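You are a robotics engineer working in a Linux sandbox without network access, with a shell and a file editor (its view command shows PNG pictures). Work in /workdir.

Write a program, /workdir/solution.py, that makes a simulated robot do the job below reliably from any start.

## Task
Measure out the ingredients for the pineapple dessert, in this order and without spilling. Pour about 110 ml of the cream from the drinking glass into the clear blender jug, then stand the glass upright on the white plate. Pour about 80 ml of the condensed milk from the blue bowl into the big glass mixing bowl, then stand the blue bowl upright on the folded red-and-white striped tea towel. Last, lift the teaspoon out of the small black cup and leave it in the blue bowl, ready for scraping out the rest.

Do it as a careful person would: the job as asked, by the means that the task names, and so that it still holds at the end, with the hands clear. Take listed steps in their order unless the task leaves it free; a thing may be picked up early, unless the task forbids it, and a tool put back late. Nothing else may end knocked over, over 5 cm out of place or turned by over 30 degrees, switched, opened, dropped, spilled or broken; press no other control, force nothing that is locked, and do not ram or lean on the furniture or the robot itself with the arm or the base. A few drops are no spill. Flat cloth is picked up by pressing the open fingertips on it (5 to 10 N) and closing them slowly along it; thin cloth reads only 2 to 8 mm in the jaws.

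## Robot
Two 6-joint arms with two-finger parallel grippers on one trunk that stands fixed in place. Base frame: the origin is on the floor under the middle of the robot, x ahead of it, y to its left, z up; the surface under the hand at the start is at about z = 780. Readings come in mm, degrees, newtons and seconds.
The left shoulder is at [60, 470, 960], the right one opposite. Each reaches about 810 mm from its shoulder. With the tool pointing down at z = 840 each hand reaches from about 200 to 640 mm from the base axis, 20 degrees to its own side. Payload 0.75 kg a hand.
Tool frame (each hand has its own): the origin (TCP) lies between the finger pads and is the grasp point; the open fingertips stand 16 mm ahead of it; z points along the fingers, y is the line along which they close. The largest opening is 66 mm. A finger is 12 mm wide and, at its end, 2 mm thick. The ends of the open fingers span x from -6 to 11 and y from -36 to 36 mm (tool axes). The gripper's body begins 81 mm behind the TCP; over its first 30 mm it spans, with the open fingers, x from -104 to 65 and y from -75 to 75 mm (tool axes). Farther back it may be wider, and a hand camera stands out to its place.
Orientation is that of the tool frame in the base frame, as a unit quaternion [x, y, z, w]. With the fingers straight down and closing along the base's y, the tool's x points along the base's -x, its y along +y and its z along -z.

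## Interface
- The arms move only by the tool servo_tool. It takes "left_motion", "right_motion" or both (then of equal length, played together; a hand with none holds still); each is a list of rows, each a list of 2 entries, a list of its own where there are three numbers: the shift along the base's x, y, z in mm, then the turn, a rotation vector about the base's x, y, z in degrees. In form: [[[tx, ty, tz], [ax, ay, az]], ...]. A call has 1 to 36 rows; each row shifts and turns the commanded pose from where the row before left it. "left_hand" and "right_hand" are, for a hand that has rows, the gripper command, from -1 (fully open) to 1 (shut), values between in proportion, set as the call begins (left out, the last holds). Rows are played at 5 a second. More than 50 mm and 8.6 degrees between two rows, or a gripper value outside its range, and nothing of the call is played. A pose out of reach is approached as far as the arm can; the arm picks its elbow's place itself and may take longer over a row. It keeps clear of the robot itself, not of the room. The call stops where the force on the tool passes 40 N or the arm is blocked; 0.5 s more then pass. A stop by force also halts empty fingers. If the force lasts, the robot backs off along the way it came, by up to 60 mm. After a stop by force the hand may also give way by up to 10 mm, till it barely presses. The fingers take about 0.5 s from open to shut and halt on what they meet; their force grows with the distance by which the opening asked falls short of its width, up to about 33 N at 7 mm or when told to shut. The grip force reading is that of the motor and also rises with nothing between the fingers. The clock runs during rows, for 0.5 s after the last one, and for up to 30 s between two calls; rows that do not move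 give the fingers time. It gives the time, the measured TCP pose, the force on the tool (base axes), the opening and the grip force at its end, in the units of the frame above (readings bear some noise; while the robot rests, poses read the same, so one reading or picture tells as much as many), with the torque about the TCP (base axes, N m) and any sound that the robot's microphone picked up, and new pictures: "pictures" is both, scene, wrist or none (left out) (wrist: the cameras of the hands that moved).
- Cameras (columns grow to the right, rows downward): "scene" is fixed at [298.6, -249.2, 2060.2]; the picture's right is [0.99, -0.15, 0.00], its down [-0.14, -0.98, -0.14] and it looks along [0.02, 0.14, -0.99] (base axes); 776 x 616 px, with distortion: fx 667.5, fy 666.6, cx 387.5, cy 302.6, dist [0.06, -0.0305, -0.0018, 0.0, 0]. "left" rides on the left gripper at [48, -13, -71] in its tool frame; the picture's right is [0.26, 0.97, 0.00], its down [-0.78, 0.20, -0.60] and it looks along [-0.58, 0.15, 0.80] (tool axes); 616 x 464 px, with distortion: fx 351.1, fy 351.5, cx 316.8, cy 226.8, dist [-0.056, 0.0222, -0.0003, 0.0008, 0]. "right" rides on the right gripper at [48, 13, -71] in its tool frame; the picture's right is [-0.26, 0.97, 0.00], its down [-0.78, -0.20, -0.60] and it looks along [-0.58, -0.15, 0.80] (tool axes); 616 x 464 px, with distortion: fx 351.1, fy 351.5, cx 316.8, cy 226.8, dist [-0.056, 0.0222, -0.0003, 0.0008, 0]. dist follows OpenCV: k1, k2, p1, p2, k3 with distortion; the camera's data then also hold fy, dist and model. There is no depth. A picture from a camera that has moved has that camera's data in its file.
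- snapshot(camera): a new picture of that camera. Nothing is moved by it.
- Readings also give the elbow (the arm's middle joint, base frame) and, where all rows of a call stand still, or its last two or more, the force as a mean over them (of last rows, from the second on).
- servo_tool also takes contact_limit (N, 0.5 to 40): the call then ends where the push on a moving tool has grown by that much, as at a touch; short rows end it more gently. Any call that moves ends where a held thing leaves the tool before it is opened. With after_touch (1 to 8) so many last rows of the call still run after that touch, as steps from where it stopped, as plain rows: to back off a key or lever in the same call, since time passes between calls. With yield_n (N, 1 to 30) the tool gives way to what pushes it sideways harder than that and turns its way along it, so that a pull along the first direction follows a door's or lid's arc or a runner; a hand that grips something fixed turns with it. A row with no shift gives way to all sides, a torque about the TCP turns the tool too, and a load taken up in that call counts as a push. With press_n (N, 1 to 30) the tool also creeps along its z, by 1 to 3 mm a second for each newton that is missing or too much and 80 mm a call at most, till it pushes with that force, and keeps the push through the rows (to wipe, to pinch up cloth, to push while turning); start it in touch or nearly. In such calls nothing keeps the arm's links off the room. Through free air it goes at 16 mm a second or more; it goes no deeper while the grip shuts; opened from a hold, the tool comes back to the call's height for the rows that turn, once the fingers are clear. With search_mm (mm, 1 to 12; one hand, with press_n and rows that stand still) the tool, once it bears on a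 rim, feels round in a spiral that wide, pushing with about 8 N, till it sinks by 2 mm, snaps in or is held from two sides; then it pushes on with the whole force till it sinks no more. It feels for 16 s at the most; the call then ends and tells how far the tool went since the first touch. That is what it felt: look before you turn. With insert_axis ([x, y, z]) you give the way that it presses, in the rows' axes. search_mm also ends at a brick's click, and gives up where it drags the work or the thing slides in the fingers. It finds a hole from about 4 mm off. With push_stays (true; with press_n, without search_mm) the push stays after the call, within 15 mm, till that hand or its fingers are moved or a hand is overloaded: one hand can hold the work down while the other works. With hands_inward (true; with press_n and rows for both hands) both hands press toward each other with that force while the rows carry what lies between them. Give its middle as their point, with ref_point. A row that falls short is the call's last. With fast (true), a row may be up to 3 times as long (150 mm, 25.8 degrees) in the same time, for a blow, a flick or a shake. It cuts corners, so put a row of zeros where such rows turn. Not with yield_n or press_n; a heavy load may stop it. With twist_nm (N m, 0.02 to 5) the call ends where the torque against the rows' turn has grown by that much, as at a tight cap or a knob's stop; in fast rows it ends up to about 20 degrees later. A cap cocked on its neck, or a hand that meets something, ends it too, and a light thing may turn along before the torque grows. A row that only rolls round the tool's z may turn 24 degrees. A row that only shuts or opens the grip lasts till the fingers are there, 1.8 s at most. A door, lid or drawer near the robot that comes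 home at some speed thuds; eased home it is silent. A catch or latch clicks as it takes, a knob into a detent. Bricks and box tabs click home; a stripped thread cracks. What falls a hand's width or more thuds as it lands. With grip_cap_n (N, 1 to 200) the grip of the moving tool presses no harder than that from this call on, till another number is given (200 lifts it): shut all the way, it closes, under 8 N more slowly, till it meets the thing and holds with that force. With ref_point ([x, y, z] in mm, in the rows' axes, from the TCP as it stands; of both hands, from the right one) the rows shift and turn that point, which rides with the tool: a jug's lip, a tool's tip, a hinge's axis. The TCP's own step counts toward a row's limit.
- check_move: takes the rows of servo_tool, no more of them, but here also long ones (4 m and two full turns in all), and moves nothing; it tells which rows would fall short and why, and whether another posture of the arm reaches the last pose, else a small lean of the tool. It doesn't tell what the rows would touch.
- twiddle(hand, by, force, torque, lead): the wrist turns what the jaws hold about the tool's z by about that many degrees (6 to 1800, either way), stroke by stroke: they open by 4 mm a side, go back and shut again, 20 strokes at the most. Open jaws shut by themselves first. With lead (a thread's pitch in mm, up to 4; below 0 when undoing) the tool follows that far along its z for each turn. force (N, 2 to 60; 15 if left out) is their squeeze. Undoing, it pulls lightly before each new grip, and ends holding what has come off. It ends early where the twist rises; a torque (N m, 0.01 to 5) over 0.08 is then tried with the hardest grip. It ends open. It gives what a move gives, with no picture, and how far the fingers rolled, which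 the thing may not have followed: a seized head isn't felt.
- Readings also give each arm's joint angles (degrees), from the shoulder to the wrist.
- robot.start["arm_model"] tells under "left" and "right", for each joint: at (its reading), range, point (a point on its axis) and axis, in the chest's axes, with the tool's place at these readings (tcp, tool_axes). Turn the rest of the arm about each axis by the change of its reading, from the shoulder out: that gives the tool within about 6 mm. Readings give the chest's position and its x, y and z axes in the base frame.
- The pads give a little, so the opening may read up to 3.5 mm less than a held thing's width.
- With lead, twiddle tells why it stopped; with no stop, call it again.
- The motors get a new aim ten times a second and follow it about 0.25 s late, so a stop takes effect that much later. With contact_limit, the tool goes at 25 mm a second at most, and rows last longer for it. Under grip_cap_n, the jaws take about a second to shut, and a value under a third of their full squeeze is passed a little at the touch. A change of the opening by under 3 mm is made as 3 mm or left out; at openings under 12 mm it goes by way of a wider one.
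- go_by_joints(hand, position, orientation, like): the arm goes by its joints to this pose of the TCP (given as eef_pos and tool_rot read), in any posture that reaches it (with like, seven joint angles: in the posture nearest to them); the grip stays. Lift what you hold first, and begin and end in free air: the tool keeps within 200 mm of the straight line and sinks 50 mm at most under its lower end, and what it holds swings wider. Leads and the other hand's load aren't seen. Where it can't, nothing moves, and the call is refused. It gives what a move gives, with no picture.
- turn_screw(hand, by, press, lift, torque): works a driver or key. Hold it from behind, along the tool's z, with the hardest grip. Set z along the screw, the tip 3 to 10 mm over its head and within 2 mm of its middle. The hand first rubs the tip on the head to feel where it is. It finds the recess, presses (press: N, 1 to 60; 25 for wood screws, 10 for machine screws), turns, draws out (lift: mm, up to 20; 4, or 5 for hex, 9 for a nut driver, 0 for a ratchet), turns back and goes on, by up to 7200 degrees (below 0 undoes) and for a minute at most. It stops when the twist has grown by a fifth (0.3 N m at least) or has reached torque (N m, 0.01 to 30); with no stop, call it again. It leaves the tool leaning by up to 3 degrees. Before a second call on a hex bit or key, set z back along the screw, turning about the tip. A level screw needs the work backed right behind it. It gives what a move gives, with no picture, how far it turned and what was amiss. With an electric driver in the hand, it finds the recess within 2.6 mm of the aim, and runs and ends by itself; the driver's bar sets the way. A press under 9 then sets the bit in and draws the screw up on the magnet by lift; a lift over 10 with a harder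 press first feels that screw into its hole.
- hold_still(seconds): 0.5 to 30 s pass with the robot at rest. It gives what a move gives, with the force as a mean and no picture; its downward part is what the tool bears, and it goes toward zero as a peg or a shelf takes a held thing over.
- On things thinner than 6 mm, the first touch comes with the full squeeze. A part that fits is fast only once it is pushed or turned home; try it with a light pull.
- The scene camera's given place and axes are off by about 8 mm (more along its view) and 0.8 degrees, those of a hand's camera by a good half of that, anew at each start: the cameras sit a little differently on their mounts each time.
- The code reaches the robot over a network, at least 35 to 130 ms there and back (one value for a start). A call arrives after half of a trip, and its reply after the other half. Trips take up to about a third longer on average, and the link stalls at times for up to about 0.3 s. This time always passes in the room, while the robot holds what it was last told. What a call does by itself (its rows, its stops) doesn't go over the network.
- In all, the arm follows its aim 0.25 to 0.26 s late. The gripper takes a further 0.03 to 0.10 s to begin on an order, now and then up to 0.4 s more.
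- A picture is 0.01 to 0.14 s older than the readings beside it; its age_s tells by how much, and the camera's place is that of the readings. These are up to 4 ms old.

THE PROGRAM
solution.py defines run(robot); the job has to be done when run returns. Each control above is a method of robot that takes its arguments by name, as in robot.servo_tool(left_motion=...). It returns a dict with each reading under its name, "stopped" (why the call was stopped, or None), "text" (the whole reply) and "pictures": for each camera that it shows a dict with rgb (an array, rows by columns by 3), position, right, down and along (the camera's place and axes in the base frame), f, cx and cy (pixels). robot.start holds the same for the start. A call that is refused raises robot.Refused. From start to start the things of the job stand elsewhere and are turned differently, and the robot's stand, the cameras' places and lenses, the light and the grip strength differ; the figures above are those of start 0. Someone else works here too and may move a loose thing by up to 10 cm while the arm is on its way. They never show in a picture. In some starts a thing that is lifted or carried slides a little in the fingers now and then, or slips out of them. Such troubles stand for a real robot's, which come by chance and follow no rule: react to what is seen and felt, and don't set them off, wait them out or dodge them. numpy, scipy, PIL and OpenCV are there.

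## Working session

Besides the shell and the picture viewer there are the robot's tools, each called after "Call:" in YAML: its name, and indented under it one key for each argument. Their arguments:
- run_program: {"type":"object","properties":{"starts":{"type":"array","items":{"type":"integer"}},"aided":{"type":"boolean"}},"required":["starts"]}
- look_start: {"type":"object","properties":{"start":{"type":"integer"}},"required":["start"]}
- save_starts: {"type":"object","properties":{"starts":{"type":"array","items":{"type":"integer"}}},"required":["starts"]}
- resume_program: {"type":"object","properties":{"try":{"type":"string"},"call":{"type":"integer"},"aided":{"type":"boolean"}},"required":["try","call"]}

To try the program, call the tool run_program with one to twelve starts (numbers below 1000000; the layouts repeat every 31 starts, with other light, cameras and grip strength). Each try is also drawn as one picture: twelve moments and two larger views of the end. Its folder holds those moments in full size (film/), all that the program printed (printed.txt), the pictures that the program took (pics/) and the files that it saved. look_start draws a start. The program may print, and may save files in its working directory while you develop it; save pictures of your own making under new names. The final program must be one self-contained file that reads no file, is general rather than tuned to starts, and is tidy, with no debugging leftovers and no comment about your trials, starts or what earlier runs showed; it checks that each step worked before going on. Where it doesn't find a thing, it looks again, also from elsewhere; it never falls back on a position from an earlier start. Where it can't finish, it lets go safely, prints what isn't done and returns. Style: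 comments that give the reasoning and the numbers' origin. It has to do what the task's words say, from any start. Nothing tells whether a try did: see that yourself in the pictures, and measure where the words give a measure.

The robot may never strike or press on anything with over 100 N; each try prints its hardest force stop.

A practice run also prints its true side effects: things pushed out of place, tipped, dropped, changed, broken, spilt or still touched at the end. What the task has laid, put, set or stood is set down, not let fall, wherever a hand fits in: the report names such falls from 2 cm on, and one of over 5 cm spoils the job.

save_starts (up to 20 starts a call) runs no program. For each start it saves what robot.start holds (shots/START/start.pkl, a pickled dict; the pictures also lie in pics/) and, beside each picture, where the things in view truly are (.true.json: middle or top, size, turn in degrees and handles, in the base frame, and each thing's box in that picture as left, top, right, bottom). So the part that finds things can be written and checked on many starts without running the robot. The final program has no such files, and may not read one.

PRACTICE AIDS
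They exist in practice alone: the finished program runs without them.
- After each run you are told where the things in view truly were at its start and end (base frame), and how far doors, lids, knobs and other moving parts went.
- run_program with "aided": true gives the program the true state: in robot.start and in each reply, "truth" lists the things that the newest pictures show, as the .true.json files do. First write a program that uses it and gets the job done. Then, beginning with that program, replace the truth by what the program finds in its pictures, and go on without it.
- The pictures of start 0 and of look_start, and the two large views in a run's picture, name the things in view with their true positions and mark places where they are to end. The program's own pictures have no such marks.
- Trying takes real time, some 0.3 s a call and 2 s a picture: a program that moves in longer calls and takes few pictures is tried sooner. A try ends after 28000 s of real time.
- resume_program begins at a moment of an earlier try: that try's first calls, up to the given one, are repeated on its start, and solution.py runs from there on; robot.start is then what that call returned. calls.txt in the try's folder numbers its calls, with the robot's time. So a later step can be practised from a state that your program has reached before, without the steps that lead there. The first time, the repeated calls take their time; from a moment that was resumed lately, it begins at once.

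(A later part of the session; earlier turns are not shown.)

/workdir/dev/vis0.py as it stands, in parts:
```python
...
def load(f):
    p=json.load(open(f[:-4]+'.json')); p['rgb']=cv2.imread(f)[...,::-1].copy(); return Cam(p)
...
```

View /workdir/dev/s.jpg

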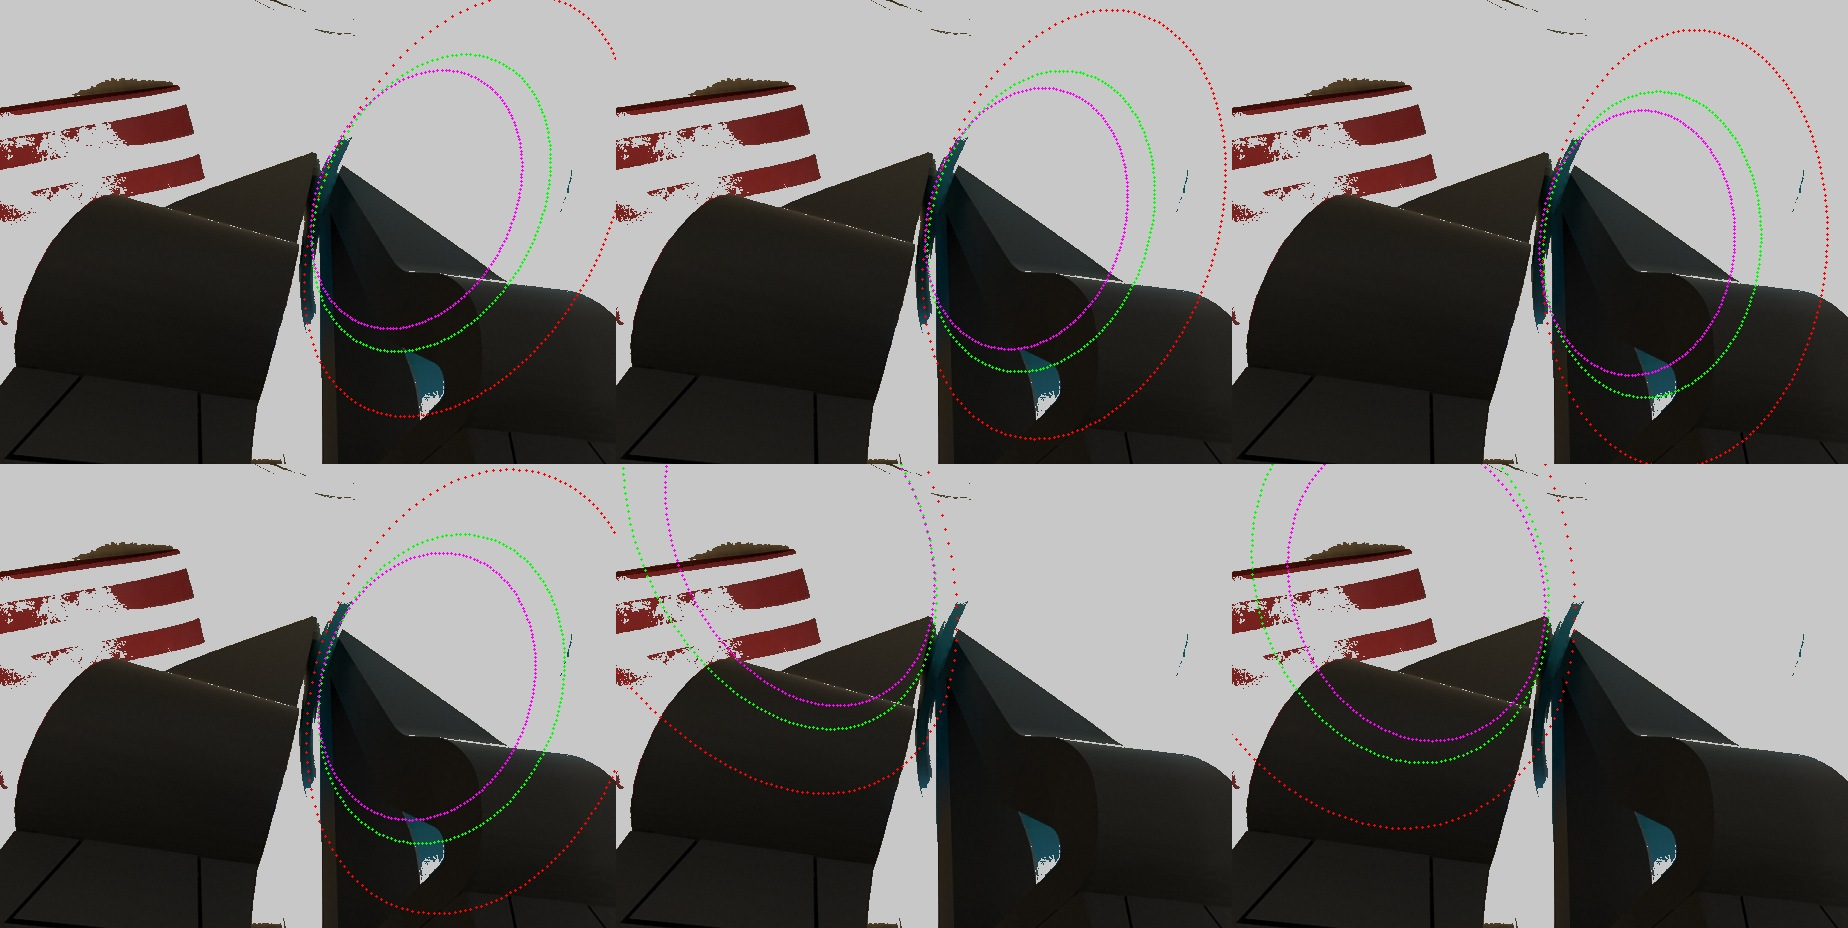

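```bash
cd /workdir; ls; ls dev runs; cat dev/base1.py; cat dev/vis0.py
```

```text
dev
pics
runs
shots
solution.py
start0
dev:
base0.py
base1.py
bowl1.py
c1.jpg
c2.jpg
c3.jpg
cams.py
crop.jpg
crop.py
feas.py
feas2.py
fing.py
kin.py
m0.jpg
m12.jpg
m24.jpg
mont.py
prof.py
s.jpg
s2.jpg
sheet.py
simview.py
tr.sh
vis0.py
zoom.py

runs:
003_start1
004_start1
005_start1
006_start1
007_start1
008_start1
009_start1
009_start2
import numpy as np, cv2, pickle, time
from scipy.spatial.transform import Rotation as Rot
np.set_printoptions(precision=1, suppress=True, linewidth=200)
X,Y,Z=np.eye(3)
def rot(ax,deg): return Rot.from_rotvec(np.array(ax,float)/np.linalg.norm(ax)*deg,degrees=True).as_matrix()
def rv(R): return Rot.from_matrix(R).as_rotvec(degrees=True)
UP,FORE,HAND=305.9,300.,200.
LO=np.array([-175,-104,2,-175,-105,-175.]);HI=np.array([175,70,178,175,126,175.])
def shoulder(side): return np.array([60,470 if side=='left' else -470,960.])
def ik(side,p,R):
    w=p-HAND*R[:,2]-shoulder(side)
    d=np.linalg.norm(w)
    if d>UP+FORE-1: return None
    q1=np.degrees(np.arctan2(w[1],w[0])); el=np.degrees(np.arcsin(w[2]/d))
    a=np.degrees(np.arccos((UP**2+d*d-FORE**2)/(2*UP*d))); b=np.degrees(np.arccos((FORE**2+d*d-UP**2)/(2*FORE*d)))
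    q2=90-el-a-11.31; e=el-b; q4=90-q2-e
    M=(rot(Z,q1)@rot(Y,-e)).T@np.column_stack([R[:,2],R[:,1],-R[:,0]])
    return np.array([q1,q2,q4,*Rot.from_matrix(M).as_euler('XYX',degrees=True)])
def fk(side,q):
    R0=rot(Z,q[0]); R1=R0@rot(Y,q[1]+q[2]-90)
    w=shoulder(side)+R0@rot(Y,q[1]+11.31)@Z*UP+R1@X*FORE
    M=R1@rot(X,q[3])@rot(Y,q[4])@rot(X,q[5])
    return w+M[:,0]*HAND,np.column_stack([-M[:,2],M[:,1],M[:,0]])
def grip(radius,depth,sy,slant,flare=0):
    R=np.column_stack([np.cross(sy*X,-Z),sy*X,-Z])
    R=rot(Y,-flare)@R@rot(Y,slant)
    return np.array([-radius,0,0])+rot(Y,-flare)@np.array([0,0,-depth]),R
LOG=[]
def save():
    pickle.dump(LOG,open('log.pkl','wb'))
class Arm:
    def __init__(s, robot, side):
        s.robot=robot; s.side=side; s.take(robot.start); s.cp=s.p.copy(); s.cR=s.R.copy()
        s.bias=np.zeros(3)
    def take(s,r):
        s.r=r; s.p=np.array(r[s.side+'_eef_pos']); s.R=Rot.from_quat(r[s.side+'_tool_rot']).as_matrix()
    def play(s,poses,hand=None,still=0,tag='',**kw):
        rows=[]
        for p,R in poses:
            rows.append([list(p-s.cp),list(rv(R@s.cR.T))]); s.cp=np.array(p,float); s.cR=R
        rows+=[[[0,0,0],[0,0,0]]]*still
        while rows:
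            a={s.side+'_motion':rows[:36]}; rows=rows[36:]
            if hand is not None: a[s.side+'_hand']=hand
            k=dict(kw)
            if rows: k.pop('pictures',None)
            r=s.robot.servo_tool(**a,**k)
            if r['stopped']: break
        s.take(r)
        print(len(LOG),tag,s.side,'t',r['time_s'],'cmd',s.cp,'err',s.p-s.cp,rv(s.R@s.cR.T),'F',r[s.side+'_ft_force'],'w',r[s.side+'_width'],r[s.side+'_gripper_force'],r['stopped'] or '')
        for l in r['text'].split('\n'):
            if 'reach' in l or 'sound' in l or 'hear' in l: print('    ',l)
        LOG.append(dict(r,tag=tag,cmd=(s.cp,s.cR)))
        if r['stopped']: print(r['text']); s.cp=s.p.copy(); s.cR=s.R.copy()
        return r
    def move(s,p,R=None,step=30,turn=6,**kw):
        R=s.cR if R is None else R
        d=np.array(p,float)-s.cp; w=rv(R@s.cR.T)
        n=int(max(1,np.ceil(np.linalg.norm(d)/step),np.ceil(np.linalg.norm(w)/turn)))
        return s.play([(s.cp+d*i/n,Rot.from_rotvec(w*i/n,degrees=True).as_matrix()@s.cR) for i in range(1,n+1)],**kw)
    def settle(s,p,R,n=2,**kw):
        s.move(p,R,**({} if n else kw))
        for i in range(n):
            s.move(s.cp+p-s.p,R@s.R.T@s.cR,still=1,**(kw if i==n-1 else {}))
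    def swing(s,p,R,**kw):
        q0=ik(s.side,s.cp,s.cR); q1=ik(s.side,np.array(p,float),R)
        print('swing',q0,q1)
        n=int(np.ceil(max(np.abs(q1-q0).sum()/7,np.linalg.norm(p-s.cp)/30)))
        return s.play([fk(s.side,q0+(q1-q0)*i/n) for i in range(1,n+1)],**kw)
    def shot(s,cam,tag=''):
        r=s.robot.snapshot(camera=cam); print(len(LOG),tag,'snap',cam); LOG.append(dict(r,tag=tag)); return r
def look_at(side,target,campos,up):
    # tool pose that puts the camera at campos looking at target
    sg=1 if side=='right' else -1
    C=np.array([[-.2588*sg,.9659,0],[-.7752,-.2077*sg,-.5966],[-.5763,-.1544*sg,.8025]]).T
    a=np.array(target,float)-campos; a/=np.linalg.norm(a)
    dn=np.array(up,float)-a*(a@up); dn/=np.linalg.norm(dn)
    R=np.column_stack([np.cross(dn,a),dn,a])@C.T
    R=Rot.from_matrix(R).as_matrix()
    return campos-R@[48,13*sg,-71.7],R
import numpy as np, cv2, json, pickle
from scipy.spatial.transform import Rotation as Rot
from scipy.optimize import least_squares
from scipy.ndimage import map_coordinates, gaussian_filter, gaussian_filter1d
np.set_printoptions(precision=2, suppress=True, linewidth=200)
class Cam:
    def __init__(s,p):
        s.rgb=p['rgb']; s.pos=np.array(p['position'],float)
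        s.R=Rot.from_matrix(np.column_stack([p['right'],p['down'],p['along']])).as_matrix()
        s.K=np.array([[p['f'],0,p['cx']],[0,p.get('fy',p['f']),p['cy']],[0,0,1.]]); s.dist=np.array(p.get('dist',np.zeros(5)),float)
    def proj(s,P):
        c=(np.asarray(P,float)-s.pos)@s.R
        x,y=c[...,0]/c[...,2],c[...,1]/c[...,2]
        k1,k2,p1,p2,k3=s.dist; r2=x*x+y*y; g=1+r2*(k1+r2*(k2+r2*k3))
        return np.stack([(x*g+2*p1*x*y+p2*(r2+2*x*x))*s.K[0,0]+s.K[0,2],(y*g+p1*(r2+2*y*y)+2*p2*x*y)*s.K[1,1]+s.K[1,2]],-1)
    def rays(s,uv):
        n=cv2.undistortPointsIter(np.asarray(uv,float).reshape(-1,1,2),s.K,s.dist,None,None,(3,30,1e-9)).reshape(-1,2)
        d=np.column_stack([n,np.ones(len(n))])@s.R.T
        return d/np.linalg.norm(d,axis=1)[:,None]
    def hit(s,uv,z):
        d=s.rays(uv); return s.pos+d*((z-s.pos[2])/d[:,2])[:,None]
def load(f):
    p=json.load(open(f[:-4]+'.json')); p['rgb']=cv2.imread(f)[...,::-1].copy(); return Cam(p)
def basis(n):
    n=n/np.linalg.norm(n); a=np.array([1.,0,0]) if abs(n[0])<.9 else np.array([0,1.,0]); a=a-n*(a@n); a/=np.linalg.norm(a); return np.column_stack([a,np.cross(n,a),n])
def circ(c,n,r,N=180):
    B=basis(np.array(n,float)); t=np.linspace(0,2*np.pi,N,endpoint=False)
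    return c+r*(np.outer(np.cos(t),B[:,0])+np.outer(np.sin(t),B[:,1]))
def show(cam,curves,sc=3,box=None,dots=()):
    im=cv2.resize(cam.rgb,None,fx=sc,fy=sc,interpolation=cv2.INTER_CUBIC)
    cols=[(255,0,0),(0,255,0),(255,0,255),(255,255,0),(0,0,255)]
    for i,c in enumerate(curves):
        uv=cam.proj(c) if c.shape[-1]==3 else c
        for u,v in uv:
            if np.isfinite(u) and abs(u)<5000 and abs(v)<5000: cv2.circle(im,(int(round((u+.5)*sc-.5)),int(round((v+.5)*sc-.5))),1,cols[i%5],-1)
    if box: im=im[box[1]*sc:box[3]*sc,box[0]*sc:box[2]*sc]
    return im
def wr(f,im): cv2.imwrite(f,im[...,::-1],[cv2.IMWRITE_JPEG_QUALITY,93])
```

```bash
cd /workdir; cat solution.py | sed -n '/^def run/,$p'; cat dev/fing.py; cat dev/sheet.py dev/zoom.py dev/crop.py
```

```text
def run(robot):
    T={t['name']:t for t in robot.start['truth']}
    A=Arm(robot,'right'); L=Arm(robot,'left')
    b=np.array(T['blue bowl']['centre']); b[2]=841
    mb=np.array(T['glass mixing bowl']['centre'])
    gp,gR=grip(64,14,1,22,20)
    RV=rot(Z,-22)
    p,R=b+RV@gp,RV@gR
    n=RV@rot(Y,-20)@Z
    L.swing(p+[0,0,220],R,pictures='wrist',tag='high')
    L.move(p+n*90,R,pictures='wrist',tag='mid')
    L.settle(p+n*45,R,pictures='wrist',hand=0.2,tag='low')
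    L.settle(p,R,pictures='wrist',tag='in')
    L.move(L.cp,hand=1,still=5,pictures='wrist',tag='shut')
    tr=lambda: print([(t['centre'],t['tilt'],t['yaw']) for t in L.r['truth'] if t['name']=='blue bowl'],L.p)
    tr()
    L.move(L.cp+[0,5,45],step=5,pictures='wrist',tag='lift'); tr()
    r=L.move(L.cp+[-10,25,130],step=10,still=10,pictures='wrist',tag='up'); tr()
    if r['stopped']: save(); return
    def pose(th):
        RV=rot(Z,20)@rot(Y,th); u=rot(Z,20)@X
        lip=np.array([mb[0],mb[1],881+np.interp(th,[0,45],[115,85])])
        c=lip-RV@[64,0,0]
        return c+RV@gp,RV@gR
    print(ik('left',*pose(0)),ik('left',*pose(35)))
    L.move(*pose(0),step=10,turn=3,still=5,pictures='wrist',tag='over'); tr()
    th=0
    for t in (15,22,26,30):
        r=L.play([pose(a) for a in np.arange(th+1,t+.1,1)],still=15,pictures='wrist',tag='tilt%d'%t); th=t; tr()
        if r['stopped']: save(); return
    for i in range(2):
        L.move(L.cp,still=30,pictures='wrist',tag='wait'); tr()
    L.play([pose(a) for a in np.linspace(th,0,15)],still=3,pictures='wrist',tag='back'); tr()
    for i in range(3):
        L.move(L.cp,still=35,pictures='both' if i==2 else 'wrist',tag='wait'); tr()
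    save()
from vis0 import *
def mount(side):
    sg=1 if side=='right' else -1
    return np.array([48,13*sg,-71.7])
# mean nominal mount from data
Ms={}
for side in ('left','right'):
    ps=[];Rs=[]
    for s in range(40):
        d=pickle.load(open(f'../shots/{s}/start.pkl','rb')); c=Cam(d['pictures'][side]); R=Rot.from_quat(d[side+'_tool_rot']).as_matrix()
        ps.append(R.T@(c.pos-d[side+'_eef_pos'])); Rs.append(R.T@c.R)
    Ms[side]=(np.mean(ps,0),Rot.from_matrix(Rs).mean().as_matrix()); print(side,Ms[side][0],np.std(ps,0)); print(np.round(Ms[side][1],4).tolist())
data=[]  # (key, cam, width)
def tc(p,side):
    c=Cam(p); c.pos=Ms[side][0].copy(); c.R=Ms[side][1].copy()
    c.g=gaussian_filter(np.log(c.rgb.astype(float).sum(2)+30),0.8); return c
for s in range(40):
    d=pickle.load(open(f'../shots/{s}/start.pkl','rb'))
    for side in ('left','right'): data.append(((s,side),tc(d['pictures'][side],side),d[side+'_width']))
for run,side,tags in (('005_start1','right',('mid','low')),('006_start1','left',('mid','low','high')),('009_start1','left',('low',))):
    for r in pickle.load(open(f'../runs/{run}/log.pkl','rb')):
        if r['tag'] in tags and side in r.get('pictures',{}): data.append(((1,side),tc(r['pictures'][side],side),r[side+'_width']))
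def segs(m,w):
    A,B,C,D=m.reshape(4,3); out=[]
    for s in (1,-1):
        f=lambda P:(P+[0,w/2,0])*[1,s,1]
        for P,Q,n,t0 in ((C,A,14,.05),(A,B,5,.25),(B,D,14,.05)):
            t=np.linspace(t0,1-t0,n)[:,None]; out.append((f(P)+(f(Q)-f(P))*t,np.tile(f(Q)-f(P),(n,1))*s))
    return np.vstack([o[0] for o in out]),np.vstack([o[1] for o in out])
def pn(c,P,T):
    uv=c.proj(P); d=c.proj(P+T*1e-3)-uv; d/=np.linalg.norm(d,axis=-1,keepdims=True)
    return uv,np.stack([-d[...,1],d[...,0]],-1)
def samp(im,uv): return map_coordinates(im,[uv[...,1],uv[...,0]],order=1,mode='nearest')
# first guess by triangulating clicked points on start 1 right
c=data[3][1]
def tri(obs):
    f=lambda P:np.concatenate([c.proj((P+[0,w/2,0])*[1,s,1]-off)-uv for s,w,uv in obs])
    return f
def res(x):
    global off; off=x[6:9]
    return np.concatenate([tri([(-1,66,(222,177)),(1,66,(453,119)),(-1,33,(276,164)),(1,33,(391,133))])(x[:3]),tri([(-1,66,(237,203)),(1,66,(452,152)),(-1,33,(287,191)),(1,33,(395,165))])(x[3:6]),off[[0,2]]*.3])
r=least_squares(res,[8,0,16,-4,0,16,0,0,0]); print(r.x,r.fun)
A,B=r.x[:3],r.x[3:6]; off=r.x[6:]
def linefit(A,obs,z):
    def f(x):
        Q=np.array([*x,z]); o=[]
        for s,w,uv in obs:
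            a,q=[c.proj((P+[0,w/2,0])*[1,s,1]-off) for P in (A,Q)]; d=(q-a)/np.linalg.norm(q-a); o.append((uv-a)@[-d[1],d[0]])
        return o
    r=least_squares(f,[A[0],5]); print(r.x,r.fun); return np.array([*r.x,z])
C=linefit(A,[(-1,66,(20,297)),(1,66,(615,131)),(-1,33,(100,283)),(1,33,(590,170))],-12)
D=linefit(B,[(-1,66,(208,399)),(1,66,(590,399)),(-1,33,(275,399)),(1,33,(496,399))],-22)
m=np.concatenate([A,B,C,D])
keys=sorted(set(k for k,_,_ in data)); pose={}
g=np.stack(np.meshgrid(*[np.arange(-10,10.1,1)]*3),-1).reshape(-1,1,3)
for k,c,w in data[:80]:
    P,T=segs(m,w); uv,n=pn(c,P-g,T)
    sc=np.clip(samp(c.g,uv+3*n)-samp(c.g,uv-3*n),-.6,.6).mean(1)
    if k==keys[0]: print(sc.max(),sc.min())
    sg=1 if sc.max()>-sc.min() else -1
    pose[k]=np.r_[g[np.argmax(sg*sc),0],0,0,0]
print('sg',sg)
def W(P,x): return (P-x[:3]-Ms['left'][0]*[1,0,1])@Rot.from_rotvec(x[3:],degrees=True).as_matrix()+Ms['left'][0]*[1,0,1]
for it,rng in enumerate((6,3,2)):
    obs=[]
    for k,c,w in data:
        P,T=segs(m,w); uv,n=pn(c,W(P,pose[k]),T); t=np.arange(-rng,rng+.01,.1)
        pr=samp(c.g,uv[:,None]+n[:,None]*(t[:,None]+.7))-samp(c.g,uv[:,None]+n[:,None]*(t[:,None]-.7))
        lin=lambda o:np.exp(samp(c.g,uv[:,None]+n[:,None]*(t[:,None]+o)))
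        j=np.argmax(sg*(lin(.7)-lin(-.7)),1); ok=(np.max(sg*pr,1)>.12)&(uv[:,0]>4)&(uv[:,0]<611)&(uv[:,1]<459)
        obs.append((uv+n*t[j][:,None],n,ok))
    def unpack(x): 
        mm=m.copy(); mm[[0,1,2,3,4,5,6,7,9,10]]=x[:10]; return mm,{k:x[10+6*i:16+6*i] for i,k in enumerate(keys)}
    def res(x):
        mm,ps=unpack(x)
        o=[(((c.proj(W(segs(mm,w)[0],ps[k]))-e)*n).sum(1)*ok)/.3 for (k,c,w),(e,n,ok) in zip(data,obs)]
        return np.concatenate(o+[ps[k]/[5,5,5,.6,.6,.6] for k in keys])
    from scipy.sparse import lil_matrix
    S=lil_matrix((len(data)*66+6*len(keys),10+6*len(keys)),dtype=int); S[:len(data)*66,:10]=1
    for j,(k,_,_) in enumerate(data): i=keys.index(k); S[j*66:j*66+66,10+6*i:16+6*i]=1
    for i in range(len(keys)): S[len(data)*66+6*i:len(data)*66+6*i+6,10+6*i:16+6*i]=1
    r=least_squares(res,np.concatenate([m[[0,1,2,3,4,5,6,7,9,10]]]+[pose[k] for k in keys]),jac_sparsity=S,loss='soft_l1',max_nfev=40,x_scale='jac')
    m,pose=unpack(r.x); print(m.reshape(4,3),np.median(np.abs(r.fun[:len(data)*66]))*.3)
    a=np.array([pose[k] for k in keys]); print(a.mean(0),a.std(0),np.abs(a).max(0))
print(pose[(1,'left')],pose[(1,'right')])
ims=[show(c,[W(segs(m,w)[0],pose[k])],1) for k,c,w in (data[0],data[11],data[20],data[81],data[83],data[-1])]
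wr('s.jpg',np.vstack([np.hstack(ims[:3]),np.hstack(ims[3:])]))
import sys, numpy as np, cv2, glob, os
# usage: sheet.py out cols scale files...
out=sys.argv[1]; cols=int(sys.argv[2]); sc=float(sys.argv[3]); fs=sys.argv[4:]
ims=[]
for f in fs:
    im=cv2.imread(f); im=cv2.resize(im,(int(616*sc),int(464*sc)),interpolation=cv2.INTER_AREA if sc<1 else cv2.INTER_CUBIC)
    cv2.putText(im,os.path.basename(f)[:-4],(5,18),0,0.55,(0,0,255),2); ims.append(im)
while len(ims)%cols: ims.append(ims[0]*0)
cv2.imwrite(out,np.vstack([np.hstack(ims[i:i+cols]) for i in range(0,len(ims),cols)]),[cv2.IMWRITE_JPEG_QUALITY,92])
import sys, numpy as np, cv2, os
# zoom.py out cols scale x0 y0 x1 y1 files...
out=sys.argv[1]; cols=int(sys.argv[2]); sc=float(sys.argv[3]); x0,y0,x1,y1=map(int,sys.argv[4:8]); fs=sys.argv[8:]
ims=[]
for f in fs:
    im=cv2.imread(f)[y0:y1,x0:x1]; im=cv2.resize(im,None,fx=sc,fy=sc,interpolation=cv2.INTER_CUBIC)
    cv2.putText(im,os.path.basename(f)[:-4],(5,18),0,0.55,(0,0,255),2); ims.append(im)
while len(ims)%cols: ims.append(ims[0]*0)
cv2.imwrite(out,np.vstack([np.hstack(ims[i:i+cols]) for i in range(0,len(ims),cols)]),[cv2.IMWRITE_JPEG_QUALITY,92])
import pickle, numpy as np, cv2, json, sys
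from PIL import Image
name=sys.argv[1]; cam=sys.argv[2]; pad=int(sys.argv[3])
ims=[]
for s in range(40):
    d=pickle.load(open(f'shots/{s}/start.pkl','rb'))
    t={x['name']:x for x in json.load(open(f'shots/{s}/pics/000_{cam}.true.json'))['things']}
    if name not in t or 'box' not in t[name]: continue
    l,tp,r,b=t[name]['box']
    im=d['pictures'][cam]['rgb']
    cx,cy=(l+r)/2,(tp+b)/2; h=max(r-l,b-tp)/2+pad
    M=np.array([[150/h,0,150-cx*150/h],[0,150/h,150-cy*150/h]])
    c=cv2.warpAffine(im,M,(300,300),flags=cv2.INTER_CUBIC)
    cv2.putText(c,str(s),(5,25),0,0.7,(255,0,0),2)
    ims.append(c)
ims=ims[int(sys.argv[4]):int(sys.argv[5])]
while len(ims)%6: ims.append(ims[0]*0)
Image.fromarray(np.vstack([np.hstack(ims[i:i+6]) for i in range(0,len(ims),6)])).save(f'dev/crop.jpg',quality=92)
```

View /workdir/start0/pics/000_scene.png

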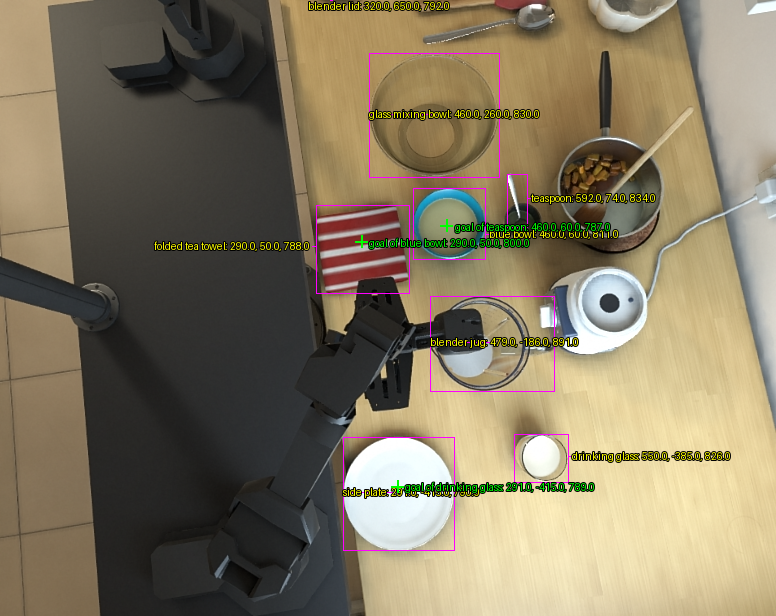

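```bash
cd /workdir; ls runs/005_start1/pics/*.png runs/009_start1/pics/*.png runs/004_start1/pics/*.png | tr '\n' ' '; python3 - <<'E'
import pickle
for r in ('005_start1','009_start1'):
    L=pickle.load(open(f'runs/{r}/log.pkl','rb'))
    print(r,[(i,x['tag'],list(x.get('pictures',{}))) for i,x in enumerate(L)])
print(L[0].keys()); print(L[0]['text'])
print(L[0]['pictures']['left'].keys())
E
```

```text
runs/004_start1/pics/000_left.png runs/004_start1/pics/000_right.png runs/004_start1/pics/000_scene.png runs/004_start1/pics/001_right.png runs/004_start1/pics/002_right.png runs/004_start1/pics/004_right.png runs/004_start1/pics/005_right.png runs/004_start1/pics/008_right.png runs/004_start1/pics/009_left.png runs/004_start1/pics/011_left.png runs/004_start1/pics/012_left.png runs/004_start1/pics/012_scene.png runs/005_start1/pics/000_left.png runs/005_start1/pics/000_right.png runs/005_start1/pics/000_scene.png runs/005_start1/pics/003_right.png runs/005_start1/pics/003_scene.png runs/005_start1/pics/004_right.png runs/005_start1/pics/007_right.png runs/005_start1/pics/011_right.png runs/005_start1/pics/012_right.png runs/005_start1/pics/013_right.png runs/005_start1/pics/015_right.png runs/005_start1/pics/015_scene.png runs/005_start1/pics/016_right.png runs/005_start1/pics/016_scene.png runs/005_start1/pics/017_left.png runs/005_start1/pics/019_right.png runs/005_start1/pics/021_left.png runs/005_start1/pics/022_right.png runs/005_start1/pics/024_left.png runs/005_start1/pics/025_right.png runs/005_start1/pics/026_left.png runs/005_start1/pics/027_right.png runs/005_start1/pics/029_left.png runs/005_start1/pics/030_right.png runs/005_start1/pics/031_left.png runs/005_start1/pics/032_right.png runs/005_start1/pics/034_left.png runs/005_start1/pics/035_right.png runs/005_start1/pics/036_left.png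 runs/005_start1/pics/037_right.png runs/005_start1/pics/037_scene.png runs/005_start1/pics/038_left.png runs/009_start1/pics/000_left.png runs/009_start1/pics/000_right.png runs/009_start1/pics/000_scene.png runs/009_start1/pics/001_left.png runs/009_start1/pics/003_left.png runs/009_start1/pics/006_left.png runs/009_start1/pics/010_left.png runs/009_start1/pics/011_left.png runs/009_start1/pics/012_left.png runs/009_start1/pics/014_left.png runs/009_start1/pics/016_left.png runs/009_start1/pics/017_left.png runs/009_start1/pics/019_left.png runs/009_start1/pics/021_left.png runs/009_start1/pics/022_left.png runs/009_start1/pics/024_left.png runs/009_start1/pics/026_left.png runs/009_start1/pics/028_left.png runs/009_start1/pics/029_left.png runs/009_start1/pics/031_left.png runs/009_start1/pics/033_left.png runs/009_start1/pics/033_scene.png 005_start1 [(0, 'high', ['scene', 'right']), (1, 'mid', ['right']), (2, '', []), (3, '', []), (4, 'low', ['right']), (5, '', []), (6, '', []), (7, 'in', ['right']), (8, 'shut', ['right']), (9, 'lift', ['right']), (10, 'up', ['scene', 'right']), (11, 'over', ['scene', 'right']), (12, 'watch', ['left']), (13, 'tilt20', ['right']), (14, '', ['left']), (15, 'tilt35', ['right']), (16, '', ['left']), (17, 'tilt45', ['right']), (18, '', ['left']), (19, 'tilt50', ['right']), (20, '', ['left']), (21, 'tilt55', ['right']), (22, '', ['left']), (23, 'tilt60', ['right']), (24, '', ['left']), (25, 'tilt65', ['right']), (26, '', ['left']), (27, 'back', ['scene', 'right']), (28, '', ['left'])]
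009_start1 [(0, 'high', ['left']), (1, 'mid', ['left']), (2, '', []), (3, '', []), (4, 'low', ['left']), (5, '', []), (6, '', []), (7, 'in', ['left']), (8, 'shut', ['left']), (9, 'lift', ['left']), (10, 'up', ['left']), (11, 'over', ['left']), (12, 'tilt15', ['left']), (13, 'tilt22', ['left']), (14, 'tilt26', ['left']), (15, 'tilt30', ['left']), (16, 'wait', ['left']), (17, 'wait', ['left']), (18, 'back', ['left']), (19, 'wait', ['left']), (20, 'wait', ['left']), (21, 'wait', ['scene', 'left'])]
dict_keys(['stopped', 'text', 'time_s', 'left_eef_pos', 'left_tool_rot', 'left_ft_force', 'left_wrist_torque', 'left_width', 'left_gripper_force', 'left_joint angles', 'left_elbow', 'right_eef_pos', 'right_tool_rot', 'right_ft_force', 'right_wrist_torque', 'right_width', 'right_gripper_force', 'right_joint angles', 'right_elbow', "left joints allow a turn about the tool's z of", 'chest position', 'chest axes', 'truth', 'pictures', 'tag', 'cmd'])
time_s: 7.0
left_eef_pos: [404.4, 138.0, 1046.0]
left_tool_rot: [0.783, 0.571, 0.244, 0.029]
left_ft_force: [-10.3, 15.0, -5.2]
left_wrist_torque: [0.21, 0.24, 0.17]
left_width: 66.1
left_gripper_force: 0.1
left_joint angles: [55.4, 20.4, 0.0, 69.4, -28.3, 87.8, -51.9]
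left_elbow: [151.1, 338.1, 1221.2]
right_eef_pos: [300.5, -470.1, 1158.7]
right_tool_rot: [0.002, 1.0, 0.001, -0.002]
right_ft_force: [0.1, 0.7, 0.1]
right_wrist_torque: [0.11, 0.02, 0.03]
right_width: 66.1
right_gripper_force: 0.0
right_joint angles: [-0.1, -19.3, 0.0, 90.7, 0.1, 108.8, 0.1]
right_elbow: [16.7, -470.1, 1263.0]
left joints allow a turn about the tool's z of: [120.0, -220.0]
chest position: [0.1, -0.0, 960.1]
chest axes: [[1.0, 0.0, 0.0], [0.0, 1.0, 0.0], [0.0, 0.0, 1.0]]
dict_keys(['position', 'right', 'down', 'along', 'f', 'cx', 'cy', 'fy', 'dist', 'model', 'age_s', 'rgb'])
```

```bash
cd /workdir; python3 dev/sheet.py dev/s.jpg 4 0.75 $(ls runs/005_start1/pics/*right.png | head -16); python3 dev/sheet.py dev/s2.jpg 4 0.75 $(ls runs/009_start1/pics/*left.png | head -16)
```

```text
(no output)
```

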